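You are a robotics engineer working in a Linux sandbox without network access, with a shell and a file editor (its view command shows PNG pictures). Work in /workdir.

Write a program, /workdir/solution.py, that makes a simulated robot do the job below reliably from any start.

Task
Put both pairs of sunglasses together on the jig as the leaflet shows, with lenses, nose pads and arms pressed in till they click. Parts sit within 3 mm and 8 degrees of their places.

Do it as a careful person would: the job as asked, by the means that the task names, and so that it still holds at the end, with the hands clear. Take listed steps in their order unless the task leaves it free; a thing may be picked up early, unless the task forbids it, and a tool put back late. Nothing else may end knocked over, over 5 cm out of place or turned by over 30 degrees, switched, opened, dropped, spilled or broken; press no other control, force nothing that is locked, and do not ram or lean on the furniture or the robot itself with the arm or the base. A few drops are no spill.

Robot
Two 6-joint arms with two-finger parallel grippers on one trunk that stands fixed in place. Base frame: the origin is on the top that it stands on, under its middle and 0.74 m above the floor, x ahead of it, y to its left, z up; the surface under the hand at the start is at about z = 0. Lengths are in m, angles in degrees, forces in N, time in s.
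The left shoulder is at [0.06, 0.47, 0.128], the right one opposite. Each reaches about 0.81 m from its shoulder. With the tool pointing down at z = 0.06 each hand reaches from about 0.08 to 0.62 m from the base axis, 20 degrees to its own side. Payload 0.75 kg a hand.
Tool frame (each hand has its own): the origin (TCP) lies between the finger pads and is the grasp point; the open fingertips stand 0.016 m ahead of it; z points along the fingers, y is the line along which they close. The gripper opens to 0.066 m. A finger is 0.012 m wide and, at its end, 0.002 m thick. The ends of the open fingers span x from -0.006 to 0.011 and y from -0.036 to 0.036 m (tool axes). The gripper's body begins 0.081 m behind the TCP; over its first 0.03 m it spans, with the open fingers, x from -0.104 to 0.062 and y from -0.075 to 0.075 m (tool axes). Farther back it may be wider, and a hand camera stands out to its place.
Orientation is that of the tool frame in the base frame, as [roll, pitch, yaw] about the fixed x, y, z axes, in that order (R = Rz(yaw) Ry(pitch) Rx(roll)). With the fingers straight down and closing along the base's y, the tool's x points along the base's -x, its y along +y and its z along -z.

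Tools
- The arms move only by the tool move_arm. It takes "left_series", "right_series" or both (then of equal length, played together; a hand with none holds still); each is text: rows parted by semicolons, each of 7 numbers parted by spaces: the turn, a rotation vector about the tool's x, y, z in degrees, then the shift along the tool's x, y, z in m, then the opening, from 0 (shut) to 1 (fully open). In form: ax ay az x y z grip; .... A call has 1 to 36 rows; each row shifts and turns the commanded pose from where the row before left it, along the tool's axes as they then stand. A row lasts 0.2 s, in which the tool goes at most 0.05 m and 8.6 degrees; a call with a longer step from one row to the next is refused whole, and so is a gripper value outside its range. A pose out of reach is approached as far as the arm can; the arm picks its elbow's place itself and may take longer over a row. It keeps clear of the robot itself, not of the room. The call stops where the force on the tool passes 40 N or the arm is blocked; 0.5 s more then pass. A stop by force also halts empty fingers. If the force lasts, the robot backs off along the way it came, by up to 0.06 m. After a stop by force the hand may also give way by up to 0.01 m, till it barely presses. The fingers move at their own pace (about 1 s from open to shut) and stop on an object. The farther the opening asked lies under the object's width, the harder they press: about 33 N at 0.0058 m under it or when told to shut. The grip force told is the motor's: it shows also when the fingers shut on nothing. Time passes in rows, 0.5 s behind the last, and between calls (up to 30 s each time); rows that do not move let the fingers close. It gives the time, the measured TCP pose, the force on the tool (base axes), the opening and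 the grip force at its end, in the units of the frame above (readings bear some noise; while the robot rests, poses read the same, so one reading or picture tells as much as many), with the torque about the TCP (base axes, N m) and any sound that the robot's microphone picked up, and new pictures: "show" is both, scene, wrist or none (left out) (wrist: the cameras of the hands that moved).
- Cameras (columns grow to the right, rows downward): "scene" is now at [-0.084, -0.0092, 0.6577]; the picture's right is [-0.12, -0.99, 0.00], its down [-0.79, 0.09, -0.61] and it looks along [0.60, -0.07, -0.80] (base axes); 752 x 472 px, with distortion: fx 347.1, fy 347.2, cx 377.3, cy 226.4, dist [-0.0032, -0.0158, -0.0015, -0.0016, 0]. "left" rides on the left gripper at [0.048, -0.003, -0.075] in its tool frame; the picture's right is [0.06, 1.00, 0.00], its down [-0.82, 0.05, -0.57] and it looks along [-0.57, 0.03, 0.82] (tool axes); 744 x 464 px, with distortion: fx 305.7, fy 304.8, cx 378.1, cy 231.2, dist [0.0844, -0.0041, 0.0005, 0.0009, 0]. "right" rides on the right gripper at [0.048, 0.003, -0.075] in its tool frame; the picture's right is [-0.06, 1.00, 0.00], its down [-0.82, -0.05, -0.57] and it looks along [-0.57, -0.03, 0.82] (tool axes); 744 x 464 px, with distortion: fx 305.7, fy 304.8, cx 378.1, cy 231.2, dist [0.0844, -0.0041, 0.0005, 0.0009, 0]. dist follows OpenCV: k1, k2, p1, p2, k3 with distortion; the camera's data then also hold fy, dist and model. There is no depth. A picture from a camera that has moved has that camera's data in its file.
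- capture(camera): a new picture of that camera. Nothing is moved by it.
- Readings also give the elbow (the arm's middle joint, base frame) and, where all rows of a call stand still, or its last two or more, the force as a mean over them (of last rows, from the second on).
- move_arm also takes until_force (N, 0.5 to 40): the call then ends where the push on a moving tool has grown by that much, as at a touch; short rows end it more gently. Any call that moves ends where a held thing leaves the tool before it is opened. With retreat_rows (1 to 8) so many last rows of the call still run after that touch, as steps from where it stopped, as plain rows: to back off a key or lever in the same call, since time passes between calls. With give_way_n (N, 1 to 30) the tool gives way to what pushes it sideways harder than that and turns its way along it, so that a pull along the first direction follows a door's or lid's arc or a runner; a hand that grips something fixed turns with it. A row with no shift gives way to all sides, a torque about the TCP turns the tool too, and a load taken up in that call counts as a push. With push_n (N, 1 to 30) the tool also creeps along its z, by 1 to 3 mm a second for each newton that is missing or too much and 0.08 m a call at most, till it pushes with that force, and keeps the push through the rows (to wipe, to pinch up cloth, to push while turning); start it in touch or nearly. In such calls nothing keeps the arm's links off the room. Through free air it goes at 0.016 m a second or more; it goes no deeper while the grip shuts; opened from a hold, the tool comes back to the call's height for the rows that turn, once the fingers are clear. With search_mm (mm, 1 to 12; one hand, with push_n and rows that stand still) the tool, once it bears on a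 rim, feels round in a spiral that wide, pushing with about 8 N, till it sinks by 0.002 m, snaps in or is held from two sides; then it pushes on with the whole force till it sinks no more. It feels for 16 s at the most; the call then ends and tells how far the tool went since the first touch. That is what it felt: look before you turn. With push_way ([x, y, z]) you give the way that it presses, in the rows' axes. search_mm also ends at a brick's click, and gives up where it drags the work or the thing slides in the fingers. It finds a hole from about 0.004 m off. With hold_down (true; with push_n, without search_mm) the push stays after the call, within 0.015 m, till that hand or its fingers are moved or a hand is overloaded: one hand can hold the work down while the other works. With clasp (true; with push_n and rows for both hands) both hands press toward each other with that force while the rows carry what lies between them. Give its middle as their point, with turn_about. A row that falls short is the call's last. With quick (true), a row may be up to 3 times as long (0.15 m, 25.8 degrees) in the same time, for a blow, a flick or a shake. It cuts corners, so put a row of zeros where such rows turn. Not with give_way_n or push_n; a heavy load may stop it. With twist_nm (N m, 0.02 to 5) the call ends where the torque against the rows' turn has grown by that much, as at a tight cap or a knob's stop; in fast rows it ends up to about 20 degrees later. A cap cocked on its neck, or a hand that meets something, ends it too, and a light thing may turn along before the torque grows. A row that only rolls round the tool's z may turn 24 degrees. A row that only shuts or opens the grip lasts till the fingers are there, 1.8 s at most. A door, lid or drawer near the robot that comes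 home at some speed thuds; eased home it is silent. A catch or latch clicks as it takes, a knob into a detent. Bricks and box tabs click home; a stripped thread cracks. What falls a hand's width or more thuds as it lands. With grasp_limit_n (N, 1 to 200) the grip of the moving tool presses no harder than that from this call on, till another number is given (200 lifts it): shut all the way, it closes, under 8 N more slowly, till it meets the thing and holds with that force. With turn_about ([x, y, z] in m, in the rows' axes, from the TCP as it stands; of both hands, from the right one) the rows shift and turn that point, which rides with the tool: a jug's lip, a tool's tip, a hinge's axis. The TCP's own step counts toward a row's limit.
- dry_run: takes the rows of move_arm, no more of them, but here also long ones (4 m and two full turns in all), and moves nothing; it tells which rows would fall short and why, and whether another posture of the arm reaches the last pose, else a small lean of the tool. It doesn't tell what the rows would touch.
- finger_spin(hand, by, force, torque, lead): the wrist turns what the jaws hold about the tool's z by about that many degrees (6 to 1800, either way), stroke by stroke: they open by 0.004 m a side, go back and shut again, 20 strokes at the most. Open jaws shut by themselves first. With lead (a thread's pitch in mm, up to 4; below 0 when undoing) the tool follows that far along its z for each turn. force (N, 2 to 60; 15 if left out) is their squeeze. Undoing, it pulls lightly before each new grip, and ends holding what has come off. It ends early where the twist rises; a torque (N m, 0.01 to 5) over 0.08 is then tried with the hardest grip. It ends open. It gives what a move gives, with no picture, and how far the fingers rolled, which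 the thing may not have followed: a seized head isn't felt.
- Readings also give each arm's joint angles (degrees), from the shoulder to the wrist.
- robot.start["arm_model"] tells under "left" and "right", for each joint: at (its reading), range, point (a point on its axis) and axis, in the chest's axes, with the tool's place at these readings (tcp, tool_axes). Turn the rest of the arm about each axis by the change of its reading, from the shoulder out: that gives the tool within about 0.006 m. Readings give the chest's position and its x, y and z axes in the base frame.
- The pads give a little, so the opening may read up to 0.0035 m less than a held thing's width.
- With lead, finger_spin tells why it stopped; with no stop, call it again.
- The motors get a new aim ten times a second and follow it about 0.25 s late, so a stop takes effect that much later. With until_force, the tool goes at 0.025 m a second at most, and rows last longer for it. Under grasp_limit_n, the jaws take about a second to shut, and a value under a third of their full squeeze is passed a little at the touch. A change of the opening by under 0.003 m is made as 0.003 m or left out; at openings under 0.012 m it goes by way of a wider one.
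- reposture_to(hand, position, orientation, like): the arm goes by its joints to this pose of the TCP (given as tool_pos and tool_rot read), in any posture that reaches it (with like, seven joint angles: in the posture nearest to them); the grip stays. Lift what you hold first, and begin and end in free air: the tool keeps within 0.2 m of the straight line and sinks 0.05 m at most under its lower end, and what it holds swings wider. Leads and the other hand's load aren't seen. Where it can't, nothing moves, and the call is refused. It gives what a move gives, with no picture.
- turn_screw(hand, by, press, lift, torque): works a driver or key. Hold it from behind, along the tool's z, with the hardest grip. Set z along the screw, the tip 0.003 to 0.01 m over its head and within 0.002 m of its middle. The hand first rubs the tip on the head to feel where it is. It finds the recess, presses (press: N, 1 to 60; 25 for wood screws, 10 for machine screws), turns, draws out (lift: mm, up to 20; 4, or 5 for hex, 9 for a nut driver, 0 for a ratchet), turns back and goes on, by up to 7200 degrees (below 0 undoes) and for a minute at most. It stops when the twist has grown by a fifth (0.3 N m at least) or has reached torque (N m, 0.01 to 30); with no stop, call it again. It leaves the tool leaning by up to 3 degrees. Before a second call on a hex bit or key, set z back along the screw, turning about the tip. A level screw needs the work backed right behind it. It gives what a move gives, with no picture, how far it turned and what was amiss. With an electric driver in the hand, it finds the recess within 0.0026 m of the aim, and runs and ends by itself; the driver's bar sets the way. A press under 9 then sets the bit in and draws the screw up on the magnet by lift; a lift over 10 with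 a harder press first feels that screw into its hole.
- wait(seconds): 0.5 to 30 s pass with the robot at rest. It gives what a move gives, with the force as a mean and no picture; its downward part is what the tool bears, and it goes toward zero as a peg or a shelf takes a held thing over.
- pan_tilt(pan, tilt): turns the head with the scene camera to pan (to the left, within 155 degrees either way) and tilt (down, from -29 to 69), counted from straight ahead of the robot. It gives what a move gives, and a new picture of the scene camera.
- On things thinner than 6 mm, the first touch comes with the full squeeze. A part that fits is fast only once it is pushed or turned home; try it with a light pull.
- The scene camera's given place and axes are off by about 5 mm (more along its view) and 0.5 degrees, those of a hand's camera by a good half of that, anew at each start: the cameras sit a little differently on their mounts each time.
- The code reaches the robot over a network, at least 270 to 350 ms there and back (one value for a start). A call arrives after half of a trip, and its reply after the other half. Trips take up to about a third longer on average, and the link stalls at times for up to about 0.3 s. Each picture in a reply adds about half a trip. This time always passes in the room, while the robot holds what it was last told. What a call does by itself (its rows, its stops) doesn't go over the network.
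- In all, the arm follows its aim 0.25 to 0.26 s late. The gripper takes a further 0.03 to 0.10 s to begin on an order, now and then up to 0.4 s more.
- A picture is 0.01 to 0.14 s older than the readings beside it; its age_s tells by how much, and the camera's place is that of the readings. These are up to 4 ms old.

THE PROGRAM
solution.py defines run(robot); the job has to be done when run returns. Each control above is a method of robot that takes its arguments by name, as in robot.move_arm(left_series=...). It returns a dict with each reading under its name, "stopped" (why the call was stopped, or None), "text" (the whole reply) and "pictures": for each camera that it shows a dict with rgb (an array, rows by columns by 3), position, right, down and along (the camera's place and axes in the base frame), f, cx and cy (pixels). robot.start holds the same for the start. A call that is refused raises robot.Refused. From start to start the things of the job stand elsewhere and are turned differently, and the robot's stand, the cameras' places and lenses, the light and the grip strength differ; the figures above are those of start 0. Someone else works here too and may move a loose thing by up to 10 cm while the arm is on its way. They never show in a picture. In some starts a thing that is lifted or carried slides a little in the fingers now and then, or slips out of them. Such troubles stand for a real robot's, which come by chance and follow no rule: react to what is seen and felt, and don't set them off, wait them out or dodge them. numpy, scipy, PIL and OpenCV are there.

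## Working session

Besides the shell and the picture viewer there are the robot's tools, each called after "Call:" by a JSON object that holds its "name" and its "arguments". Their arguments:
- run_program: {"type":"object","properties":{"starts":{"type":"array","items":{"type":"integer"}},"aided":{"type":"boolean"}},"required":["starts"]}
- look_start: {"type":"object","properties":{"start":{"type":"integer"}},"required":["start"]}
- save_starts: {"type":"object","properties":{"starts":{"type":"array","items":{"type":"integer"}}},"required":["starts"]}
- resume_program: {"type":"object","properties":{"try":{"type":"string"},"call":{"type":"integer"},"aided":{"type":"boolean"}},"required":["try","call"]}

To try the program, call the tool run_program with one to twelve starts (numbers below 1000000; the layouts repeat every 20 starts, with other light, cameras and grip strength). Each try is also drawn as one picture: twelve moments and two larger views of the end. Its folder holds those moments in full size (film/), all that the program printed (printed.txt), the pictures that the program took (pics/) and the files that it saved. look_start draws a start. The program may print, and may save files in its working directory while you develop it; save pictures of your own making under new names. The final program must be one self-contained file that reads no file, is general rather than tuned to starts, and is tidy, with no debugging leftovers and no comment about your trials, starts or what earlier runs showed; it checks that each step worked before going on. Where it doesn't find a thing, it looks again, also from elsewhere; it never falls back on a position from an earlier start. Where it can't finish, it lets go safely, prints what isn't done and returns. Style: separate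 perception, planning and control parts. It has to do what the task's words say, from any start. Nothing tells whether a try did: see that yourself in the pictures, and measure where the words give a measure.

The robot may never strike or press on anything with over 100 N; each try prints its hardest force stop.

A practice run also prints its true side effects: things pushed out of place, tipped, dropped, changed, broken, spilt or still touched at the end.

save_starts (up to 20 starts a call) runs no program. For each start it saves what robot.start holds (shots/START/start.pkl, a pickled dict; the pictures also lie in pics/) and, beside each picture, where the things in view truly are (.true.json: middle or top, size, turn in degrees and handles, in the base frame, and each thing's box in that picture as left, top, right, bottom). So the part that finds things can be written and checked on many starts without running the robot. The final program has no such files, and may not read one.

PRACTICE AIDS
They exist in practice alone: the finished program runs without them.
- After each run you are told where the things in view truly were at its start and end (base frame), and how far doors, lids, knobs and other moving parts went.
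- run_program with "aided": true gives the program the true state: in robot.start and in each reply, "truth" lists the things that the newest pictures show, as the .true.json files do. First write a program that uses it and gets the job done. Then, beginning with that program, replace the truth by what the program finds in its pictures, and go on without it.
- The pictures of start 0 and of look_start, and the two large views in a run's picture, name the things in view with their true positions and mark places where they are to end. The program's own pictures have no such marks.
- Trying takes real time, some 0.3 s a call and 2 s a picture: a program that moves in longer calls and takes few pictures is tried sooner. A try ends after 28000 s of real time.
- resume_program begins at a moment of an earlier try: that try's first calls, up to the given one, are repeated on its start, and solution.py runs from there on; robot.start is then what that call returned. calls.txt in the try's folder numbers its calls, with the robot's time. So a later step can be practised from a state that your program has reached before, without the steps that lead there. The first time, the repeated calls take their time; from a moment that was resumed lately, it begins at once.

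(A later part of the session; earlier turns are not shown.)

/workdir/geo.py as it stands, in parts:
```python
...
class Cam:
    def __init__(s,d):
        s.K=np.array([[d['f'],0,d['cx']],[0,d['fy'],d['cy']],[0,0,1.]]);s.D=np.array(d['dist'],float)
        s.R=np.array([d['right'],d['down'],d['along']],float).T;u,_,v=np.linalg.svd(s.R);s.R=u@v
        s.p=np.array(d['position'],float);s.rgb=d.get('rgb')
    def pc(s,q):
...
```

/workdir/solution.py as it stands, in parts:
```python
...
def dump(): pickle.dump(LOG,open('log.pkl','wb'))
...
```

```bash
mkdir -p /workdir/src && cd /workdir/src && cat > a_geometry.py <<'EOF'
"""Puts two pairs of sunglasses together on the jig, in the leaflet's order.

Lengths are in mm and angles in degrees, except in the calls to the robot. A pose is a 4 x 4 matrix.
The parts of this file: geometry, shapes, perception, control, planning, the job.
"""
import cv2
import numpy as np
from scipy.spatial import ConvexHull
from scipy.spatial.transform import Rotation

# ======================================================================================================
# Geometry
# ======================================================================================================

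UP = np.array([0.0, 0.0, 1.0])


def pose(axes=np.eye(3), place=(0, 0, 0)):
    matrix = np.eye(4)
    matrix[:3, :3], matrix[:3, 3] = axes, place
    return matrix


def shift(x=0.0, y=0.0, z=0.0):
    return pose(place=(x, y, z))


def turn(x=0.0, y=0.0, z=0.0):
    """The turn by a rotation vector."""
    return pose(Rotation.from_rotvec([x, y, z], degrees=True).as_matrix())


def step(six):
    """The pose that six numbers stand for: a shift, then a rotation vector."""
    return shift(*six[:3]) @ turn(*six[3:])


def six(matrix):
    return np.r_[matrix[:3, 3], Rotation.from_matrix(matrix[:3, :3]).as_rotvec(degrees=True)]


def inv(matrix):
    return pose(matrix[:3, :3].T, -matrix[:3, :3].T @ matrix[:3, 3])


def apply(matrix, points):
    return np.asarray(points, float) @ matrix[:3, :3].T + matrix[:3, 3]


def unit(vectors):
    return vectors / np.maximum(np.linalg.norm(vectors, axis=-1, keepdims=True), 1e-12)


def gap(start, end):
    """The shift and the turn, in the outer frame's axes, that lead from one pose to another."""
    return six(pose(end[:3, :3] @ start[:3, :3].T, end[:3, 3] - start[:3, 3]))


def moved(start, by):
    """A pose shifted, and turned about its own origin, in the outer frame's axes."""
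    return pose(turn(*by[3:])[:3, :3] @ start[:3, :3], start[:3, 3] + by[:3])


def heading(matrix):
    return np.degrees(np.arctan2(matrix[1, 0], matrix[0, 0]))


def tilt(matrix):
    return np.degrees(np.arccos(np.clip(matrix[2, 2], -1, 1)))


def fingers_down(yaw=0.0, pitch=0.0):
    """The tool pointing down, its camera facing along yaw; pitch leans the fingertips that way."""
    return turn(z=yaw) @ turn(y=180 - pitch)


EOF
cat > b_shapes.py <<'EOF'
# ======================================================================================================
# Shapes: what the things look like. In each frame x points away from the robot, y left and z up.
# ======================================================================================================

class Shape:
    """Points on a thing's edges, and the upright prisms that can hide them."""

    def __init__(self):
        self.points, self.along, self.side_a, self.side_b = (np.zeros((0, 3)) for _ in range(4))
        self.hollow = np.zeros(0, bool)
        self.prisms = []

    def edge(self, points, along, side_a, side_b, hollow=False):
        """Adds points with the edge's direction and the normals of the two faces that meet there."""
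        for name, value in (("points", points), ("along", along), ("side_a", side_a), ("side_b", side_b)):
            setattr(self, name, np.vstack([getattr(self, name), np.broadcast_to(value, points.shape)]))
        self.hollow = np.r_[self.hollow, np.broadcast_to(hollow, len(points))]

    def line(self, start, end, side_a, side_b, spacing=2.0, hollow=False):
        start, end = np.array(start, float), np.array(end, float)
        count = max(3, int(np.linalg.norm(end - start) / spacing))
        share = (np.arange(count)[:, None] + 1.0) / (count + 1)
        self.edge(start + share * (end - start), unit(end - start), side_a, side_b, hollow)

    def circle(self, x, y, z, radius, facing=1, outer=1, hollow=False, count=56):
        angle = (np.arange(count) + 0.5) * 2 * np.pi / count
        out = np.c_[np.cos(angle), np.sin(angle), 0 * angle]
        self.edge([x, y, z] + radius * out, np.cross(UP, out), outer * out, facing * UP, hollow)

    def outline(self, corners, z, facing=1, outer=1, spacing=2.0, hollow=False):
        """Level edges between corners that run counterclockwise."""
        for start, end in zip(corners[:-1], corners[1:]):
            out = np.cross(unit(np.r_[np.subtract(end, start), 0]), UP)
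            self.line((*start, z), (*end, z), outer * out, facing * UP, spacing, hollow)

    def box(self, x, y, half_x, half_y, low, high, spacing=2.0, stands=True):
        corners = rectangle(x, y, half_x, half_y)
        self.outline(corners, high, spacing=spacing)
        self.outline(corners, low, 1 if stands else -1, spacing=spacing, hollow=stands)
        for cx, cy in corners[:4]:
            self.line((cx, cy, low), (cx, cy, high), [np.sign(cx - x), 0, 0], [0, np.sign(cy - y), 0], spacing)
        self.block(x, y, half_x, half_y, low, high)

    def block(self, x, y, half_x, half_y, low, high):
        self.prisms.append(("block", np.array([x, y, low]), high - low, half_x, half_y))

    def ring(self, x, y, inner, outer, low, high):
        self.prisms.append(("ring", np.array([x, y, low]), high - low, inner, outer))

    def add(self, other, place):
        self.edge(other.points + place, other.along, other.side_a, other.side_b, other.hollow)
        self.prisms += [(kind, foot + place, *size) for kind, foot, *size in other.prisms]
        return self

    def seen_from(self, eye):
        """Which edge points show clearly from this place."""
        sight = unit(eye - self.points)
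        a, b = (sight * self.side_a).sum(1), (sight * self.side_b).sum(1)
        less, more = np.minimum(a, b), np.maximum(a, b)
        seen = np.where(self.hollow, less > 0.15, (more > 0.12) & ((less < 0) | (less > 0.3)))
        rise = np.where(np.abs(sight[:, 2]) < 1e-3, 1e-3, sight[:, 2])
        for kind, foot, height, u, v in self.prisms:
            levels = foot[2] + np.linspace(0.1, height - 0.1, int(np.clip(height / 1.5, 3, 12)))
            reach = (levels[:, None] - self.points[:, 2]) / rise
            x = self.points[:, 0] + reach * sight[:, 0] - foot[0]
            y = self.points[:, 1] + reach * sight[:, 1] - foot[1]
            if kind == "ring":
                inside = (x * x + y * y < (v - 0.2) ** 2) & (np.hypot(x, y) > u + 0.2)
            else:
                inside = (np.abs(x) < u - 0.2) & (np.abs(y) < v - 0.2)
            seen &= ~(inside & (reach > 0.3)).any(0)
        return seen

    def hulls(self):
        """Corner points of convex bodies that together cover the thing."""
        angle = np.arange(16) * np.pi / 8
        bodies = []
        for kind, foot, height, u, v in self.prisms:
            base = v * np.c_[np.cos(angle), np.sin(angle)] if kind == "ring" else rectangle(0, 0, u, v)
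            bodies.append(foot + [(x, y, z) for x, y in base for z in (0, height)])
        return bodies


def rectangle(x, y, half_x, half_y):
    return [(x + i * half_x, y + j * half_y) for i, j in ((-1, -1), (1, -1), (1, 1), (-1, 1), (-1, -1))]


RIM_Y, RIM_RADIUS, RIM_HEIGHT, LEDGE = 33.7, 27.5, 5.0, 2.5
SOCKET_X, SOCKET_Y, SOCKET_TOP = 13.0, 65.8, 10.4
PEG_X = 11.0
LENS_RADIUS, LENS_HEIGHT = 22.6, 3.0
PAD_HALF_WIDTH, PAD_HEIGHT = 8.65, 9.5
NEST_Y, NEST_Z = 85.8, 24.0


def front_shape():
    """The origin lies between the rims' middles, at their underside."""
    shape = Shape()
    for side in (-1, 1):
        y = side * RIM_Y
        shape.circle(0, y, RIM_HEIGHT, RIM_RADIUS)
        shape.circle(0, y, 0, RIM_RADIUS, facing=-1)
        shape.circle(0, y, RIM_HEIGHT, 23.2, outer=-1)
        shape.circle(0, y, LEDGE, 20.9, outer=-1)
        shape.ring(0, y, 23.2, RIM_RADIUS, 0, RIM_HEIGHT)
        shape.ring(0, y, 20.9, RIM_RADIUS, 0, LEDGE)
        shape.box(SOCKET_X, side * SOCKET_Y, 6.25, 4.8, 0, SOCKET_TOP, stands=False)
        shape.outline(rectangle(SOCKET_X, side * SOCKET_Y, 3.5, 2.0), SOCKET_TOP + 0.01, outer=-1, spacing=1.5)
        shape.block(SOCKET_X, side * 61, 6.25, 3, 0, RIM_HEIGHT)
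    shape.outline([(15.4, -8), (15.4, 8)], RIM_HEIGHT)
    shape.outline([(6.5, 6), (6.5, -6)], RIM_HEIGHT)
    shape.block(PEG_X, 0, 4.5, 12, 0, RIM_HEIGHT)
    return shape


def lens_shape():
    """The origin is the middle of the underside."""
    shape = Shape()
    shape.circle(0, 0, LENS_HEIGHT, LENS_RADIUS, count=80)
    shape.circle(0, 0, 0, LENS_RADIUS, facing=-1, count=80)
    shape.ring(0, 0, -1, LENS_RADIUS, 0, LENS_HEIGHT)
    return shape


def pad_shape():
    """The origin is the middle of the body's underside; the legs point toward the robot."""
    shape, w = Shape(), PAD_HALF_WIDTH
    shape.outline([(-16, -w), (4.8, -w), (4.8, w), (-16, w)], PAD_HEIGHT, spacing=1.0)
    shape.outline([(-16, 5.6), (-4.8, 2.8), (-4.8, -2.8), (-16, -5.6)], PAD_HEIGHT, spacing=1.0)
    shape.block(0, 0, 4.8, w, 0, PAD_HEIGHT)
    for side in (-1, 1):
        shape.block(-10.4, side * 6.6, 5.6, 2.05, 2, PAD_HEIGHT)
    return shape


def board_shape():
    """The origin is on the table under the board's middle."""
    shape = Shape()
    shape.box(0, 0, 85, 85, 0, 9, spacing=5)
    shape.box(65, 0, 12, 60, 9, 44, spacing=4)
    for side in (-1, 1):
        shape.block(-55, side * RIM_Y, 16, 18, 9, 20.4)
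    return shape


def jig_shape():
    """The origin is on the table under the jig's middle."""
    shape = Shape()
    shape.box(0, 0, 49.5, 170, 0, 12, spacing=5)
    for nest in (-NEST_Y, NEST_Y):
        for side in (-1, 1):
            y = nest + side * RIM_Y
            shape.circle(0, y, NEST_Z, 24.8)
            shape.circle(0, y, NEST_Z + 1.0, 19.9)
            shape.circle(0, y, 12, 24.8, hollow=True)
            shape.ring(0, y, -1, 24.8, 12, NEST_Z)
            shape.ring(0, y, -1, 19.9, NEST_Z, NEST_Z + 1.0)
            shape.box(SOCKET_X, nest + side * SOCKET_Y, 5.9, 4.45, 12, NEST_Z - 0.4)
        shape.ring(-10, nest, -1, 4.5, 12, 35)
    return shape


TIP_Z = 15.5          # the fingertips, ahead of the TCP
TIP_X = 4.0           # the middle of their ends
TIP_FAR, TIP_NEAR = np.array([-1.0, -0.2, 15.1]), np.array([8.95, 0.1, 15.95])
FAR_EDGE, NEAR_EDGE = np.array([-0.366, 0.102, -1.0]), np.array([0.196, 0.454, -1.0])


def finger_outlines(opening):
    """Each finger's outline as its own camera sees it, in the tool frame, from the far root to the near one."""
    bend = TIP_NEAR + 36 * NEAR_EDGE
    line = np.array([TIP_FAR + 62 * FAR_EDGE, TIP_FAR, TIP_NEAR, bend, bend + [0, 90, 0]]) + [0, opening / 2, 0]
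    return line, line * [1, -1, 1]


def fingers_shape(opening):
    shape = Shape()
    for root, far, near, bend, _ in finger_outlines(opening):
        for start, end, spacing in ((far, far + 0.6 * (root - far), 2.5), (far, near, 1), (near, bend, 2.5)):
            shape.line(start, end, [0.6, 0, -0.8], [-0.6, 0, 0.8], spacing)
    return shape


EOF
cat > c_perception.py <<'EOF'
# ======================================================================================================
# Perception: poses of known shapes from single pictures
# ======================================================================================================

class Picture:
    """A picture with its lens, the camera's pose and what is known to stand in its way."""

    def __init__(self, data):
        self.rgb = np.asarray(data["rgb"])
        self.smooth = cv2.GaussianBlur(self.rgb.astype(np.float32), (0, 0), 0.7)
        self.focal = np.array([data["f"], data.get("fy", data["f"])], float)
        self.centre = np.array([data["cx"], data["cy"]], float)
        self.dist = np.array(data.get("dist", np.zeros(5)), float)
        axes = Rotation.from_matrix(np.array([data["right"], data["down"], data["along"]], float).T)
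        self.pose = pose(axes.as_matrix(), 1000 * np.array(data["position"], float))
        self.size = np.array(self.rgb.shape[1::-1])
        self.blinds = []
        self._slopes = None

    def pixels(self, points):
        """Where points of the camera's frame show."""
        depth = np.maximum(points[..., 2], 1.0)
        x, y = np.clip(points[..., 0] / depth, -2, 2), np.clip(points[..., 1] / depth, -2, 2)
        k1, k2, p1, p2, k3 = self.dist
        r = x * x + y * y
        scale = 1 + r * (k1 + r * (k2 + r * k3))
        return self.centre + self.focal * np.stack([x * scale + 2 * p1 * x * y + p2 * (r + 2 * x * x),
                                                    y * scale + p1 * (r + 2 * y * y) + 2 * p2 * x * y], -1)

    def blind(self, corners):
        """Leaves out what lies in line with a convex body, given by its corners in the camera's frame."""
        self.blinds.append(ConvexHull(corners[:, :2] / np.maximum(corners[:, 2:], 5.0)).equations)

    def clear(self, points, margin=4.0):
        """Which points of the camera's frame show in the picture, away from its border and its blinds."""
        pixels = self.pixels(points)
        clear = (points[..., 2] > 15) & ((pixels > margin + 2) & (pixels < self.size - margin - 3)).all(-1)
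        flat = points[..., :2] / np.maximum(points[..., 2:], 1.0)
        for sides in self.blinds:
            clear &= (flat @ sides[:, :2].T + sides[:, 2]).max(-1) > margin / self.focal[0]
        return clear

    def colours(self, pixels):
        pixels = pixels.astype(np.float32)
        return cv2.remap(self.smooth, pixels[..., 0], pixels[..., 1], cv2.INTER_CUBIC, None, cv2.BORDER_REPLICATE)

    def slopes(self):
        """The edges' directions as complex numbers of twice their angle, near 1 in size on a clear edge."""
        if self._slopes is None:
            soft = cv2.GaussianBlur(self.smooth, (0, 0), 1.3)
            slope = (cv2.Sobel(soft, -1, 1, 0) + 1j * cv2.Sobel(soft, -1, 0, 1)) / 8
            slope = np.take_along_axis(slope, np.abs(slope).argmax(2)[..., None], 2)[..., 0]
            self._slopes = slope * slope / (np.abs(slope) ** 2 + 4)
        return self._slopes


def edge_pixels(picture, points, along, in_camera):
    """Where edge points show, and the edges' normals there."""
    pixels = picture.pixels(apply(in_camera, points))
    run = unit(picture.pixels(apply(in_camera, points + 0.1 * along)) - pixels)
    return pixels, np.stack([run[..., 1], -run[..., 0]], -1)


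def visible(picture, shape, in_camera):
    seen = shape.seen_from(inv(in_camera)[:3, 3]) & picture.clear(apply(in_camera, shape.points))
    return shape.points[seen], shape.along[seen]


def nearest_edges(picture, pixels, normals, reach):
    """How far along its normal the likeliest edge lies from each pixel, and how much that counts (0 to 1)."""
    steps = np.arange(-reach - 1, reach + 1.01, 0.25)
    line = pixels[:, None] + steps[None, :, None] * normals[:, None]
    aside = normals[:, None, ::-1] * [-1, 1]
    profile = sum(picture.colours(line + k * aside) for k in (-1, 0, 1)) / 3
    slope, steps = np.linalg.norm(profile[:, 4:] - profile[:, :-4], axis=2), steps[2:-2]
    peak = (slope[:, 1:-1] >= slope[:, :-2]) & (slope[:, 1:-1] > slope[:, 2:])
    merit = slope[:, 1:-1] * peak * np.exp(-0.5 * (steps[1:-1] / (0.8 * reach)) ** 2)
    best, rows = merit.argmax(1) + 1, np.arange(len(pixels))
    before, top, after = slope[rows, best - 1], slope[rows, best], slope[rows, best + 1]
    offset = steps[best] + 0.125 * (before - after) / np.minimum(before - 2 * top + after, -1e-6)
    weight = np.where((merit.max(1) > 0) & (top > 3), np.minimum(top / 15, 1), 0)
    return np.where(weight > 0, offset, 0), weight


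class Fit:
    """A shape's pose in the base frame, with the share and the number of its edge points that were found."""

    def __init__(self, where, share=0.0, count=0):
        self.pose, self.share, self.count = where, share, count


def refine(picture, shape, guess, spread, reaches=(6, 4, 3, 2, 2)):
    """Lays the shape's edges on the picture's. The guess is good to spread: six numbers in its own axes."""
    start = in_camera = inv(picture.pose) @ guess
    trust = (0.5 / np.array(spread, float)) ** 2
    for reach in reaches:
        points, along = visible(picture, shape, in_camera)
        if len(points) < 8:
            return Fit(guess)
        pixels, normals = edge_pixels(picture, points, along, in_camera)
        offset, weight = nearest_edges(picture, pixels, normals, reach)
        found = pixels + offset[:, None] * normals
        for _ in range(4):
            seen = apply(in_camera, points)
            miss = ((picture.pixels(seen) - found) * normals).sum(1)
            pull = np.c_[normals, -(normals * seen[:, :2]).sum(1) / seen[:, 2]] * picture.focal[0] / seen[:, 2:]
            pull = pull @ in_camera[:3, :3]
            slope = np.c_[pull, np.radians(np.cross(points, pull))]
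            counts = weight ** 2 / (1 + (miss / (reach / 5)) ** 2)
            change = np.linalg.solve(slope.T @ (slope * counts[:, None]) + np.diag(trust),
                                     slope.T @ (counts * miss) + trust * six(inv(start) @ in_camera))
            in_camera = in_camera @ step(-change)
    hits = (np.abs(miss) < 0.9) & (weight > 0)
    return Fit(picture.pose @ in_camera, hits.mean(), int(hits.sum()))


def search(picture, shape, guess, changes, sweep, keep=4):
    """The few best poses among changes of the guess, each also swept across the picture by so many pixels."""
    in_camera = inv(picture.pose) @ guess
    points, along = visible(picture, shape, in_camera)
    if len(points) < 8:
        return [guess]
    points, along = points[::1 + len(points) // 300], along[::1 + len(points) // 300]
    slopes = np.pad(picture.slopes(), sweep + 1)
    offsets = np.arange(-sweep, sweep + 1, 2)
    results = []
    for change in changes:
        pixels, normals = edge_pixels(picture, points, along, in_camera @ change)
        columns, rows = (np.clip(np.round(pixels), 0, picture.size - 1).astype(int) + sweep + 1).T
        wanted = (normals[:, 0] - 1j * normals[:, 1]) ** 2
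        score = (slopes[rows + offsets[:, None, None], columns + offsets[None, :, None]] @ wanted).real
        row, column = np.unravel_index(score.argmax(), score.shape)
        middle = apply(in_camera @ change, points).mean(0)
        across = np.array([offsets[column], offsets[row]]) * middle[2] / picture.focal
        results.append((score.max(), picture.pose @ shift(*across) @ in_camera @ change))
    return [where for _, where in sorted(results, key=lambda result: -result[0])[:keep]]


EOF
cat > dev.py <<'EOF'
import json,pickle
np.set_printoptions(precision=2,suppress=True,linewidth=170)
def load(f):
    d=json.load(open(f[:-4]+'.json'));d['rgb']=cv2.imread(f)[...,::-1].copy();return Picture(d)
def draw(pic,items,k=2,crop=None,gamma=1):
    im=cv2.resize((255*(pic.rgb[...,::-1]/255.)**gamma).astype(np.uint8),None,fx=k,fy=k,interpolation=cv2.INTER_CUBIC)
    for j,(shape,where) in enumerate(items):
        c=inv(pic.pose)@where;P,T=visible(pic,shape,c)
        for u in pic.pixels(apply(c,P)): cv2.circle(im,tuple(int(v) for v in np.round(((u+.5)*k-.5)*16)),12,[(0,255,0),(255,255,0),(0,255,255),(255,0,255)][j%4],-1,cv2.LINE_AA,4)
    im=im[::-1,::-1]
    if crop: im=im[crop[1]*k:crop[3]*k,crop[0]*k:crop[2]*k]
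    return np.ascontiguousarray(im)
EOF
cd .. && cat > t.py <<'EOF'
for f in ['a_geometry','b_shapes','c_perception','dev']: exec(open('src/%s.py'%f).read())
import time
X=pickle.load(open('fing.pkl','rb'))[1]
for k in range(20):
  o=pickle.load(open(f'shots/{k}/start.pkl','rb'))
  for side in ('left','right'):
    pic=Picture(o['pictures'][side]);tool=pose(Rotation.from_euler('xyz',o[side+'_tool_rot'],degrees=True).as_matrix(),1000*np.array(o[side+'_tool_pos']))
    t=time.time();sh=fingers_shape(o[side+'_width']*1000)
    c=search(pic,sh,tool,[shift(-.57*d,0,.82*d) for d in range(-15,16,3)],30)
    f=max((refine(pic,sh,g,[9,9,9,.3,.3,.3]) for g in c),key=lambda f:f.count)
    m=inv(f.pose)@pic.pose;m0=inv(tool)@pic.pose
    print(k,side,gap(m0,m),X[str(k),side][3:],'%.2f'%f.share,f.count,'%.2f'%(time.time()-t))
EOF
python t.py
```

```text
0 left [-2.3  -0.31  1.86 -0.33 -0.23 -0.15] [-2.23 -0.46  1.81] 1.00 80 0.07
0 right [-6.88  1.01  7.03  0.16 -0.04  0.42] [-6.89  1.41  7.35] 0.96 77 0.05
1 left [-4.85 -1.44  2.05 -0.25 -0.01 -0.04] [-4.75 -1.75  2.19] 0.99 79 0.05
1 right [ 0.16 -0.27  2.73 -0.16  0.19  0.34] [ 0.09 -0.32  2.77] 0.94 75 0.05
2 left [-0.43  0.39  1.25 -0.17  0.03 -0.24] [-0.33  0.26  1.39] 0.99 79 0.05
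2 right [-2.    0.7   1.84 -0.07  0.19 -0.2 ] [-2.07  0.6   1.8 ] 1.00 80 0.05
3 left [ 1.1  -0.57 -1.6  -0.31  0.02 -0.14] [ 1.03 -0.78 -1.6 ] 0.99 79 0.05
3 right [-2.53  0.85  3.82  0.02 -0.01  0.16] [-2.52  1.03  3.92] 0.95 76 0.05
4 left [-3.64  0.77  4.83 -0.52  0.11 -0.11] [-3.72  0.38  4.84] 1.00 80 0.05
4 right [-0.27 -1.15 -0.33  0.02 -0.25 -0.07] [-0.42 -1.03 -0.41] 0.90 72 0.05
5 left [-0.52  2.87 -2.1  -0.12  0.01  0.21] [-1.19 -1.08 -4.19] 0.97 78 0.06
5 right [-4.09  2.33  4.45  0.04 -0.03  0.29] [-4.    2.36  4.48] 0.99 79 0.05
6 left [-0.95 -1.05  0.09 -0.25 -0.21 -0.2 ] [-0.87 -1.24  0.17] 1.00 80 0.05
6 right [-1.12 -1.78 -0.29  0.19 -0.    0.08] [-1.1  -1.86 -0.23] 1.00 80 0.05
7 left [-0.32  1.19  0.9  -0.41  0.12  0.06] [-0.28  1.03  1.  ] 1.00 80 0.06
7 right [-2.86 -0.06 -1.2   0.05 -0.12  0.13] [-2.87  0.06 -1.13] 1.00 80 0.05
8 left [ 0.18  1.71 -3.06 -0.1  -0.07 -0.22] [ 0.2   1.69 -3.02] 1.00 80 0.05
8 right [-0.02 -0.51 -1.01  0.19  0.05  0.34] [-0.11 -0.36 -1.04] 0.99 79 0.05
9 left [-0.08  2.14 -1.51 -0.14  0.06 -0.41] [-0.06  2.02 -1.46] 0.99 79 0.05
9 right [ 2.89  4.48 -5.78 -0.2   0.24  0.42] [ 2.62  4.7  -5.84] 1.00 80 0.05
10 left [ 1.29 -3.03 -2.26 -0.17 -0.04 -0.19] [ 1.29 -3.21 -2.26] 1.00 80 0.05
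10 right [-3.03 -0.88  6.51  0.09  0.22  0.24] [-3.12 -0.72  6.52] 0.93 74 0.05
11 left [-3.59  0.15  0.28 -0.18 -0.12 -0.27] [-3.61  0.02  0.37] 1.00 80 0.05
11 right [ 2.13  1.24 -0.42  0.26 -0.2  -0.02] [ 10.     0.15 -11.06] 0.94 75 0.05
12 left [ 4.12 -0.96  1.67  0.04  0.22 -0.34] [ 3.98 -1.31  1.62] 0.99 79 0.05
12 right [-0.07 -1.94 -0.87  0.08  0.07  0.02] [-0.06 -1.71 -0.88] 0.95 76 0.05
13 left [ 0.16  0.63 -1.6  -0.23  0.37 -0.31] [ 0.01  0.27 -1.61] 0.99 79 0.05
13 right [-1.45 -1.18  2.31 -0.    0.16 -0.1 ] [-1.52 -1.16  2.26] 1.00 80 0.05
14 left [ 0.35  2.06  0.95 -0.15  0.01 -0.15] [0.32 1.98 0.97] 1.00 80 0.05
14 right [ 3.84  3.36  2.31  0.22 -0.16 -0.02] [3.8  3.56 2.38] 1.00 80 0.05
15 left [ 0.21  2.46  0.03 -0.17 -0.   -0.13] [0.27 2.46 0.01] 1.00 80 0.05
15 right [ 3.24  1.88 -2.    0.13  0.1   0.3 ] [ 3.23  2.13 -1.98] 0.99 79 0.05
16 left [ 4.18  1.82 -1.06 -0.26 -0.21 -0.41] [ 4.22  1.45 -1.1 ] 1.00 80 0.05
16 right [-1.03  6.1   0.94  0.11 -0.09 -0.1 ] [-1.07  6.27  0.94] 1.00 80 0.05
17 left [-0.76 -0.59  0.71 -0.1   0.19 -0.11] [-0.83 -0.71  0.69] 0.99 79 0.05
17 right [ 4.92 -0.15 -5.31  0.19 -0.19  0.25] [ 4.93  0.23 -5.26] 1.00 80 0.06
18 left [ 2.34  0.45 -1.37 -0.24 -0.1   0.05] [ 2.3   0.23 -1.29] 0.97 78 0.05
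18 right [-1.47 -3.13  3.98  0.03  0.14  0.27] [-1.41 -3.32  4.07] 1.00 80 0.05
19 left [ 3.69  2.34 -2.57  0.17 -0.33  0.03] [ 3.8   2.31 -2.44] 0.99 79 0.05
19 right [ 2.91  3.55 -4.83 -0.09 -0.02  0.3 ] [ 2.94  3.63 -4.76] 0.99 79 0.05
```

```bash
cd /workdir && cat > t.py <<'EOF'
for f in ['a_geometry','b_shapes','c_perception','dev']: exec(open('src/%s.py'%f).read())
import time,glob
o=pickle.load(open(f'shots/0/start.pkl','rb'))
def tp(o,side): return pose(Rotation.from_euler('xyz',o[side+'_tool_rot'],degrees=True).as_matrix(),1000*np.array(o[side+'_tool_pos']))
C={};Mt={}
for side in ('left','right'):
    pic=Picture(o['pictures'][side]);tool=tp(o,side);sh=fingers_shape(66)
    f=max((refine(pic,sh,g,[9,9,9,.3,.3,.3]) for g in search(pic,sh,tool,[shift(-.57*d,0,.82*d) for d in range(-15,16,3)],30)),key=lambda f:f.count)
    Mt[side]=inv(f.pose)@pic.pose;C[side]=inv(inv(tool)@pic.pose)@Mt[side]
B=board_shape().add(front_shape(),[-55.2,0,20.4]).add(lens_shape(),[8,50,21.8]).add(lens_shape(),[8,-50,21.8]).add(pad_shape(),[12.8,0,20.4])
objs={'jig':(jig_shape(),shift(350,0,0)),'coral':(B,shift(293,-315,0)@turn(z=-8)),'tort':(B,shift(287,284,0)@turn(z=2))}
for f in sorted(glob.glob('runs/004_start0/pics/*t.png'))[2:]:
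    side=f.split('_')[-1][:-4];pic=load(f);pic.pose=pic.pose@C[side];tool=pic.pose@inv(Mt[side])
    for l in finger_outlines(66): pic.blind(apply(inv(Mt[side]),l))
    n=min(objs,key=lambda n:np.linalg.norm(objs[n][1][:2,3]-tool[:2,3]));sh,O=objs[n];t=time.time()
    eye=inv(O)@pic.pose
    ch=[eye@shift(0,0,d)@turn(z=r)@inv(eye) for d in (-8,0,8) for r in (-6,-4,-2,0,2,4,6)]
    F=max((refine(pic,sh,g,[10,10,10,3,3,3],(8,6,4,3,2,2)) for g in search(pic,sh,O,ch,40)),key=lambda f:f.count)
    true=O@inv(F.pose)@tool
    print(f[-13:-4],n,tool[:3,3].round(),Rotation.from_matrix(tool[:3,:3]@np.diag([-1,1,-1])).as_euler('xyz',degrees=True).round(),'base',gap(tool,true).round(1),'tool',six(inv(tool)@true).round(1),'%.2f %d %.1fs'%(F.share,F.count,time.time()-t))
EOF
python t.py
```

```text
/002_left tort [330. 161. 357.] [ -0. -40. -90.] base [ 0. -0.  0.  0. -0. -0.] tool [-0.  0.  0.  0.  0.  0.] 0.00 0 0.0s
005_right jig [299. -59. 196.] [ 0.  0. 90.] base [ 3.9 -4.1 -7.2 -1.1 -1.3  2. ] tool [ 4.1 -3.9  7.2  1.3  1.1 -2. ] 0.42 225 0.2s
/006_left tort [330. 161. 359.] [ -0. -40. -90.] base [ 0. -0.  0.  0. -0. -0.] tool [-0.  0.  0.  0.  0.  0.] 0.00 0 0.0s
007_right jig [300. -60. 197.] [ -0.  -0. -89.] base [ 3.8 -0.6 -7.1 -2.  -1.4  1.8] tool [-0.7  3.8  7.1 -1.4 -2.1 -1.8] 0.61 162 0.2s
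/008_left tort [331. 160. 359.] [ -0. -40. -90.] base [ 0. -0.  0.  0. -0.  0.] tool [-0.  0.  0. -0.  0.  0.] 0.00 0 0.0s
009_right jig [300. -60. 198.] [ -0.   0. -90.] base [ 4.5 -0.3 -7.1 -2.2 -1.2  1.8] tool [-0.3  4.5  7.  -1.2 -2.2 -1.8] 0.87 229 0.2s
/010_left tort [331. 160. 359.] [ -0. -40. -90.] base [ 0. -0.  0.  0. -0.  0.] tool [-0.  0.  0. -0.  0.  0.] 0.00 0 0.0s
013_right jig [300. -85. 194.] [-1.  0.  0.] base [ 2.6 -3.2 -5.6 -1.3 -1.4  2.1] tool [-2.6 -3.1  5.6  1.3 -1.4 -2.1] 0.82 347 0.2s
014_right jig [331. -83.  79.] [ 1. -0.  0.] base [ 2.2 -2.9 -5.7 -1.4 -1.5  2.7] tool [-2.2 -3.   5.7  1.4 -1.5 -2.8] 0.83 167 0.2s
016_right jig [359. -88.  73.] [ 0.  0. -0.] base [ 2.4 -2.9 -5.5 -1.4 -1.3  2.8] tool [-2.4 -2.9  5.5  1.4 -1.3 -2.8] 0.82 182 0.2s
017_right jig [330. -85.  64.] [ -0. -29.   0.] base [ 2.9  0.  -3.6 -2.  -1.7  2.6] tool [-0.8  0.   4.6  0.5 -1.7 -3.3] 0.78 222 0.2s
018_right jig [331. -83.  76.] [  2. -50.  -1.] base [ 2.8  2.5 -2.  -2.1 -1.9  2.5] tool [-0.2  2.4  3.5 -0.6 -1.9 -3.2] 0.71 249 0.2s
021_right jig [ 348. -129.   65.] [ 1.  0. 90.] base [ 3.1 -3.7 -5.8 -1.7 -0.7  2.8] tool [ 3.6 -3.2  5.7  0.7  1.7 -2.8] 0.83 397 0.3s
023_right jig [ 348. -148.   67.] [  1. -30.  90.] base [-2.3 -7.9 -8.7 -1.5 -1.9  3.3] tool [11.2  2.3  3.6  0.   1.6 -3.8] 0.56 332 0.2s
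024_right jig [329. -20. 103.] [  0. -10.  60.] base [ 2.4 -2.  -5.4 -1.9 -1.5  2.3] tool [ 1.5 -3.1  5.2  1.8  0.9 -2.7] 0.83 389 0.2s
028_right coral [ 270. -421.  161.] [ -0. -31.  82.] base [-2.5 -0.8 -3.6 -1.6  0.3  3. ] tool [ 2.9  2.4  2.5 -1.6  1.6 -2.6] 0.83 672 0.3s
029_right coral [ 261. -429.   93.] [ -1. -46.  83.] base [-4.1  2.6 -2.6 -0.9  0.1  3.5] tool [ 0.5  4.5  3.2 -2.5  0.9 -2.4] 0.77 609 0.2s
031_right coral [ 327. -441.  159.] [  0. -46.  82.] base [-3.3  2.1 -3.6 -1.4  0.1  3. ] tool [ 1.5  3.6  3.7 -2.1  1.4 -2.2] 0.83 489 0.2s
033_right coral [ 294. -332.  190.] [ 0. -1. 82.] base [ 2.4 -3.5 -0.1 -2.  -0.2  2.5] tool [ 3.2 -2.9  0.1  0.4  2.  -2.5] 0.84 526 0.2s
035_right coral [ 356. -321.  189.] [ -0.  -1. 140.] base [ 2.2 -2.3 -0.2 -2.2 -0.1  2.5] tool [ 3.2  0.3  0.2 -1.6  1.5 -2.5] 0.81 506 0.2s
036_right coral [ 301. -309.  190.] [ 1.  0. 30.] base [ 2.3 -3.  -0.3 -2.  -0.3  2.4] tool [-0.5 -3.8  0.3  1.9  0.8 -2.4] 0.95 403 0.2s
038_right coral [ 327. -321.  189.] [ 0.  0. -7.] base [ 2.6 -2.9 -0.2 -1.9  0.1  2.5] tool [-3.  -2.5  0.1  1.9 -0.1 -2.5] 0.98 260 0.2s
039_right coral [ 291. -315.  152.] [  1. -15.  -8.] base [ 2.8 -2.7  0.2 -2.3 -0.8  2.6] tool [-3.1 -2.2  0.6  1.4 -1.1 -3.1] 0.90 294 0.2s
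040_right coral [ 291. -314.   86.] [  1. -25.  -9.] base [ 3.5 -0.7  1.2 -2.3 -0.7  2.9] tool [-3.7 -0.1  0.4  0.7 -1.  -3.6] 0.78 261 0.2s
042_right coral [ 291. -312.   65.] [  2. -45.  -9.] base [ 4.3  2.8  3.1 -2.2 -1.   2.9] tool [-4.9  3.5  0.6 -0.6 -1.2 -3.5] 0.78 242 0.2s
```

```bash
cd /workdir/src && cat >> c_perception.py <<'EOF'
def locate(picture, shape, guess, sweep=30, rolls=(-4, -2, 0, 2, 4), depths=(-8, 0, 8)):
    """The pose of a thing that shows within sweep pixels of the guess."""
    eye = inv(guess) @ picture.pose
    changes = [eye @ shift(z=depth) @ turn(z=roll) @ inv(eye) for depth in depths for roll in rolls]
    fits = [refine(picture, shape, start, [10, 10, 10, 3, 3, 3], (8, 6, 4, 3, 2, 2))
            for start in search(picture, shape, guess, changes, sweep)]
    return max(fits, key=lambda fit: fit.count)


def camera_mount(picture, tool, opening):
    """The hand camera's pose in the tool frame, from where the fingers show, and how well they fit."""
    shape = fingers_shape(opening)
    changes = [shift(*(depth * (inv(tool) @ picture.pose)[:3, 2])) for depth in range(-15, 16, 3)]
    fits = [refine(picture, shape, start, [9, 9, 9, 0.3, 0.3, 0.3])
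            for start in search(picture, shape, tool, changes, 36)]
    best = max(fits, key=lambda fit: fit.count)
    return inv(best.pose) @ picture.pose, best.share


EOF
cat > d_control.py <<'EOF'
# ======================================================================================================
# Control: one arm with soft, sticky joints
# ======================================================================================================

FULL_OPENING = 66.0
JOINTS = [0, 1, 3, 4, 5, 6]
STICTION = np.array([0.25, 0.9, 0.45, 0.35, 0.35, 0.4])     # how far a joint's aim may lead before it slips


class Hand:
    def __init__(self, robot, side):
        self.robot, self.side = robot, side
        self.take(robot.start)
        self.aim = self.pose
        self.grip = self.opening
        self.mount = None
        self.rest = np.array([0, -0.2, -0.2, 0, 0, 0.0])     # the lead of the aim that leaves a joint at rest

    def take(self, reply):
        def reading(name):
            return np.array(reply[f"{self.side}_{name}"], float)
        self.reply = reply
        axes = Rotation.from_euler("xyz", reading("tool_rot"), degrees=True).as_matrix()
        self.pose = pose(axes, 1000 * reading("tool_pos"))
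        self.opening = 1000 * float(reading("width"))
        self.force = reading("contact_force")
        self.joints = reading("joint angles")

    def jacobian(self, point):
        """How a point on the hand shifts, and the hand turns, for one degree of each joint."""
        model = self.robot.start["arm_model"][self.side]
        link, columns = shift(*1000 * np.array(self.reply["chest position"])), []
        for joint in JOINTS:
            axis, at = unit(np.array(model["axis"][joint], float)), 1000 * np.array(model["point"][joint])
            way = link[:3, :3] @ axis
            columns.append(np.r_[np.radians(np.cross(way, point - apply(link, at))), way])
            link = link @ shift(*at) @ turn(*axis * (self.joints[joint] - model["at"][joint])) @ shift(*-at)
        return np.array(columns).T

    def send(self, aims, **options):
        """Leads the aim through these poses, one a row."""
        for first in range(0, len(aims), 36):
            rows = []
            for aim in aims[first:first + 36]:
                change, self.aim = six(inv(self.aim) @ aim), aim
                rows.append(" ".join("%.6f" % v for v in (*change[3:], *change[:3] / 1000, self.grip / FULL_OPENING)))
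            self.take(self.robot.move_arm(**{self.side + "_series": "; ".join(rows)}, **options))
        return self.reply

    def move(self, *goals, pace=30.0, hold=0, **options):
        """Straight lines through the goals, at pace mm a row."""
        aims, start = [], self.aim
        for goal in goals:
            way = gap(start, goal)
            count = int(max(np.linalg.norm(way[:3]) / pace, np.linalg.norm(way[3:]) / 7)) + 1
            aims += [moved(start, way * (k + 1) / count) for k in range(count)]
            start = goal
        return self.send(aims + [start] * hold, **options)

    def set_grip(self, opening, **options):
        self.grip = opening
        return self.send([self.aim] * 2, **options)

    def settle(self, goal, point=(0, 0, TIP_Z), across=0.25, down=0.4, rounds=25):
        """Brings a point of the tool to its place at the goal. Sticking joints creep the last bit."""
        for count in range(rounds):
            here = apply(self.pose, point)
            miss = apply(goal, point) - here
            if np.hypot(*miss[:2]) < across and abs(miss[2]) < down:
                break
            jacobian = self.jacobian(here)
            arm = np.linalg.solve(jacobian[:3, :3], miss)
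            wrist = np.linalg.solve(jacobian, np.r_[miss, gap(self.pose, goal)[3:]])[3:]
            limit = STICTION[:3]
            self.lead(np.r_[arm + np.clip(4 * arm, -0.4 * limit, 0.4 * limit), 0.5 * wrist], 8)
            self.rest[:3] += np.clip(0.3 * arm, -0.05 * limit, 0.05 * limit)
        say('settle', count, miss, gap(self.pose, goal)[3:], self.rest[:3])
        return miss

    def lead(self, lead, hold, **options):
        """Sets each joint's aim so far beyond where it would rest."""
        by = self.jacobian(self.pose[:3, 3]) @ (self.rest + lead)
        return self.move(moved(self.pose, by), hold=hold, **options)

    def picture(self):
        self.send([self.aim] * 2, show="wrist")
        picture = Picture(self.reply["pictures"][self.side])
        if self.mount is not None:
            picture.pose = self.pose @ self.mount
            for outline in finger_outlines(self.opening):
                picture.blind(apply(inv(self.mount), outline))
        return picture


EOF
cat > devrun.py <<'EOF'
import pickle
np.set_printoptions(precision=2,suppress=True,linewidth=170)
say=print
def draw(pic,items,k=2,crop=None,gamma=1):
    im=cv2.resize((255*(pic.rgb[...,::-1]/255.)**gamma).astype(np.uint8),None,fx=k,fy=k,interpolation=cv2.INTER_CUBIC)
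    for j,(shape,where) in enumerate(items):
        c=inv(pic.pose)@where;P,T=visible(pic,shape,c)
        for u in pic.pixels(apply(c,P)): cv2.circle(im,tuple(int(v) for v in np.round(((u+.5)*k-.5)*16)),12,[(0,255,0),(255,255,0),(0,255,255),(255,0,255)][j%4],-1,cv2.LINE_AA,4)
    im=im[::-1,::-1]
    if crop: im=im[crop[1]*k:crop[3]*k,crop[0]*k:crop[2]*k]
    return np.ascontiguousarray(im)
def keep(name,pic,items=()):
    cv2.imwrite(name+'.jpg',draw(pic,items));pickle.dump((dict(rgb=pic.rgb,focal=pic.focal,centre=pic.centre,dist=pic.dist,pose=pic.pose,blinds=pic.blinds),[w for s,w in items]),open(name+'.pkl','wb'))
def truth(reply,word):
    t=reply.get('truth');t=t['things'] if isinstance(t,dict) else t
    return [(x['name'],x['centre'],x['yaw']+90,x['tilt'],x['foot_top_z']) for x in t or [] if word in x['name']]
def extra(h):
    keys=('time_s','left_','right_','chest','head','left j','right j')
    return [l for l in h.reply['text'].split('\n') if not l.startswith(keys)]
EOF
cat > exp.py <<'EOF'
FRONT,LENS,PAD,JIG=front_shape(),lens_shape(),pad_shape(),jig_shape()
def tips(x,y,z,yaw=0,pitch=0,at=TIP_X): return shift(x,y,z)@fingers_down(yaw,pitch)@shift(-at,0,-TIP_Z)
def look(h,shape,guess,name,held=None,wide=True):
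    pic=h.picture()
    if held:
        for body in held[0].hulls(): pic.blind(apply(inv(h.mount)@held[1],body))
    f=locate(pic,shape,guess) if wide else refine(pic,shape,guess,[5,5,5,1,1,1])
    say(name,'t',h.reply['time_s'],'%.2f'%f.share,f.count,six(inv(guess)@f.pose));keep(name,pic,[(shape,f.pose)]);return pic,f.pose
def run(robot):
    h=Hand(robot,'right');h.aim=h.pose
    h.mount,s=camera_mount(h.picture(),h.pose,h.opening);say(six(h.mount),s)
    B=board_shape().add(FRONT,[-55.2,0,20.4]).add(LENS,[8,50,21.8]).add(LENS,[8,-50,21.8]).add(PAD,[12.8,0,20.4])
    O=shift(293,-315,0)@turn(z=-8);Jg=shift(350,0,0)
    h.move(Jg@tips(0,-NEST_Y-RIM_Y,100,90));pic,Jg=look(h,JIG,Jg,'jig0')
    h.move(Jg@tips(0,-NEST_Y-RIM_Y,180,90),O@tips(-55,-RIM_Y,180,90),O@tips(-55,-RIM_Y,80,90));pic,O=look(h,B,O,'b0')
    h.move(O@tips(-55,-RIM_Y,40,90));pic,O=look(h,B,O,'b1',wide=False)
    f=refine(pic,FRONT,O@shift(-55.2,0,20.4),[2,2,.3,.3,.3,2]);F=f.pose;say('front',six(inv(O)@F),f.share,f.count)
    g=F@tips(0,-RIM_Y,-0.5,90);h.move(g,pace=8);h.settle(g,across=.6,down=.7)
    pic,O=look(h,B,O,'b2',wide=False);F=refine(pic,FRONT,F,[2,2,.3,.3,.3,2]).pose
    h.set_grip(0);say('grip',h.opening,h.reply['right_grip_force'],extra(h));inh=inv(h.pose)@F
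    h.move(shift(z=40)@h.aim,pace=10);pic=h.picture();f=refine(pic,FRONT,h.pose@inh,[2,2,2,3,3,3]);say('held',six(inv(h.pose@inh)@f.pose),f.share,f.count,truth(h.reply,'coral sunglasses front'))
    keep('held',pic,[(FRONT,f.pose)]);inh=inv(h.pose)@f.pose
    h.move(O@tips(-55,-RIM_Y,110,90),Jg@shift(0,-NEST_Y,NEST_Z+80)@inv(inh),Jg@shift(0,-NEST_Y,NEST_Z+25)@inv(inh))
    pic,Jg=look(h,JIG,Jg,'jig1',(FRONT,inh),False)
    pic.blinds=pic.blinds[:2];f=refine(pic,FRONT,h.pose@inh,[2,2,2,3,3,3]);say('held',six(inv(h.pose@inh)@f.pose),f.share,f.count);inh=inv(h.pose)@f.pose
    g=Jg@shift(0,-NEST_Y,NEST_Z+5)@inv(inh);h.move(g,pace=8);h.settle(g,inh[:3,3])
    pic,Jg=look(h,JIG,Jg,'jig2',(FRONT,inh),False)
    for z in (3,1.5,0,-1.5):
        g=Jg@shift(0,-NEST_Y,NEST_Z+z)@inv(inh);h.settle(g,inh[:3,3],rounds=10);say(z,six(inv(Jg)@h.pose@inh),h.force)
    pic,Jg=look(h,JIG,Jg,'jig3',(FRONT,inh),False)
    h.send([h.aim]*10,push_n=5);say(six(inv(Jg)@h.pose@inh),h.force,extra(h))
    h.set_grip(62);say(six(inv(Jg)@h.pose@inh),h.force,extra(h))
    h.move(shift(z=30)@h.aim,pace=10);say('aimerr',gap(h.aim,h.pose))
    S=jig_shape();S.prisms+=Shape().add(FRONT,[0,-NEST_Y,NEST_Z]).prisms
    pic,Jg=look(h,S,Jg,'jig4',None,False);f=refine(pic,FRONT,Jg@shift(0,-NEST_Y,NEST_Z),[2,2,2,3,3,3]);say('front on jig',six(inv(Jg)@f.pose),f.share,truth(h.reply,'coral sunglasses front'))
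    keep('jig5',pic,[(S,Jg),(FRONT,f.pose)])
    g=shift(z=10)@h.pose
    o=robot.reposture_to(hand='right',position=list(g[:3,3]/1000),orientation=list(Rotation.from_matrix(g[:3,:3]).as_euler('xyz',degrees=True)),like=list(h.joints));h.take(o);say(gap(g,h.pose),o['time_s'],extra(h))
    say(robot.dry_run(right_series='0 0 0 0 0 0 1'))
EOF
cat > ../mk.sh <<'EOF'
cd /workdir/src && cat a_geometry.py b_shapes.py c_perception.py d_control.py devrun.py ${1:-exp.py} > ../solution.py
EOF
sh ../mk.sh
```

```text
(no output)
```

Call:
{"name": "run_program", "arguments": {"starts": [0], "aided": true}}

```text
start 0: the program ran to its end; ended at 183 s after 77 calls; force stops 0; side effects: none; picture: runs/011_start0/film.png
truly, at the start (base frame, m): tortoiseshell sunglasses front middle [0.232, 0.282, 0.026], turned -88.0 degrees; coral sunglasses front middle [0.239, -0.307, 0.026], turned -98.0 degrees; green lens middle [0.293, 0.334, 0.023], turned -88.0 degrees; green lens middle [0.297, 0.234, 0.023], turned -88.0 degrees; orange nose pad middle [0.294, 0.284, 0.025], turned -88.0 degrees; tortoiseshell sunglasses arm middle [0.338, 0.32, 0.08], turned -88.0 degrees; tortoiseshell sunglasses arm middle [0.34, 0.25, 0.08], turned -88.0 degrees; blue lens middle [0.308, -0.266, 0.023], turned -98.0 degrees; blue lens middle [0.294, -0.365, 0.023], turned -98.0 degrees; white nose pad middle [0.301, -0.316, 0.025], turned -98.0 degrees; coral sunglasses arm middle [0.35, -0.288, 0.08], turned -98.0 degrees; coral sunglasses arm middle [0.34, -0.357, 0.08], turned -98.0 degrees; sunglasses jig middle [0.35, 0.0, 0.018], turned -90.0 degrees; tortoiseshell parts board middle [0.287, 0.284, 0.022], turned -88.0 degrees; leaflet middle [0.556, -0.084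, 0.133], turned -85.0 degrees; coral parts board middle [0.293, -0.315, 0.022], turned -98.0 degrees
truly, at the end (base frame, m): tortoiseshell sunglasses front middle [0.232, 0.282, 0.026], turned -88.0 degrees; coral sunglasses front middle [0.349, -0.085, 0.036], turned -90.0 degrees; green lens middle [0.293, 0.334, 0.023], turned -88.0 degrees; green lens middle [0.297, 0.234, 0.023], turned -88.0 degrees; orange nose pad middle [0.294, 0.284, 0.025], turned -88.0 degrees; tortoiseshell sunglasses arm middle [0.338, 0.32, 0.08], turned -88.0 degrees; tortoiseshell sunglasses arm middle [0.34, 0.25, 0.08], turned -88.0 degrees; blue lens middle [0.308, -0.266, 0.023], turned -98.0 degrees; blue lens middle [0.294, -0.365, 0.023], turned -98.0 degrees; white nose pad middle [0.301, -0.316, 0.025], turned -98.0 degrees; coral sunglasses arm middle [0.35, -0.288, 0.08], turned -98.0 degrees; coral sunglasses arm middle [0.34, -0.357, 0.08], turned -98.0 degrees; sunglasses jig middle [0.35, 0.0, 0.018], turned -90.0 degrees; leaflet middle [0.556, -0.084, 0.133], turned -85.0 degrees; coral parts board middle [0.293, -0.315, 0.022], turned -98.0 degrees; tortoiseshell parts board middle [0.287, 0.284, 0.022], turned -88.0 degrees
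  0.85  0.1 ] 182.8 []
{'stopped': None, 'text': 'every row is in reach', 'every row is in reach': '', 'truth': [{'name': 'tortoiseshell sunglasses front', 'centre': [0.232, 0.282, 0.026], 'size': [0.141, 0.055, 0.011], 'yaw': -88.0, 'tilt': 0, 'foot_top_z': [0.02, 0.031]}, {'name': 'coral sunglasses front', 'centre': [0.349, -0.085, 0.036], 'size': [0.141, 0.055, 0.011], 'yaw': -90.0, 'tilt': 0, 'foot_top_z': [0.03, 0.041]}, {'name': 'green lens', 'centre': [0.293, 0.334, 0.023], 'size': [0.046, 0.046, 0.003], 'yaw': -88.0, 'tilt': 0, 'foot_top_z': [0.022, 0.025]}, {'name': 'green lens', 'centre': [0.297, 0.234, 0.023], 'size': [0.046, 0.046, 0.003], 'yaw': -88.0, 'tilt': 0, 'foot_top_z': [0.022, 0.025]}, {'name': 'orange nose pad', 'centre': [0.294, 0.284, 0.025], 'size': [0.017, 0.021, 0.01], 'yaw': -88.0, 'tilt': 0, 'foot_top_z': [0.02, 0.03]}, {'name': 'tortoiseshell sunglasses arm', 'centre': [0.338, 0.32, 0.08], 'size': [0.006, 0.033, 0.14], 'yaw': -88.0, 'tilt': 1, 'foot_top_z': [0.009, 0.15]}, {'name': 'tortoiseshell sunglasses arm', 'centre': [0.34, 0.25, 0.08], 'size': [0.006, 0.033, 0.14], 'yaw': -88.0, 'tilt': 1, 'foot_top_z': [0.009, 0.15]}, {'name': 'blue lens', 'centre': [0.308, -0.266, 0.023], 'size': [0.046, 0.046, 0.003], 'yaw': -98.0, 'tilt': 0, 'foot_top_z': [0.022, 0.025]}, {'name': 'blue lens', 'centre': [0.294, -0.365, 0.023], 'size': [0.046, 0.046, 0.003], 'yaw': -98.0, 'tilt': 0, 'foot_top_z': [0.022, 0.025]}, {'name': 'white nose pad', 'centre': [0.301, -0.316, 0.025], 'size': [0.017, 0.021, 0.01], 'yaw': -98.0, 'tilt': 0, 'foot_top_z': [0.02, 0.03]}, {'name': 'coral sunglasses arm', 'centre': [0.35, -0.288, 0.08], 'size': [0.006, 0.033, 0.14], 'yaw': -98.0, 'tilt': 1, 'foot_top_z': [0.009, 0.15]}, {'name': 'coral sunglasses arm', 'centre': [0.34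, -0.357, 0.08], 'size': [0.006, 0.033, 0.14], 'yaw': -98.0, 'tilt': 1, 'foot_top_z': [0.009, 0.15]}, {'name': 'sunglasses jig', 'centre': [0.35, 0.0, 0.018], 'size': [0.34, 0.1, 0.035], 'yaw': -90.0, 'tilt': 0, 'foot_top_z': [0.0, 0.035]}, {'name': 'leaflet', 'centre': [0.556, -0.084, 0.133], 'size': [0.42, 0.193, 0.265], 'yaw': -85.0, 'tilt': 0, 'foot_top_z': [0.0, 0.265]}, {'name': 'coral parts board', 'centre': [0.293, -0.315, 0.022], 'size': [0.17, 0.17, 0.044], 'yaw': -98.0, 'tilt': 0, 'foot_top_z': [0.0, 0.044]}, {'name': 'tortoiseshell parts board', 'centre': [0.287, 0.284, 0.022], 'size': [0.17, 0.17, 0.044], 'yaw': -88.0, 'tilt': 0, 'foot_top_z': [0.0, 0.044]}], 'pictures': {}}
```

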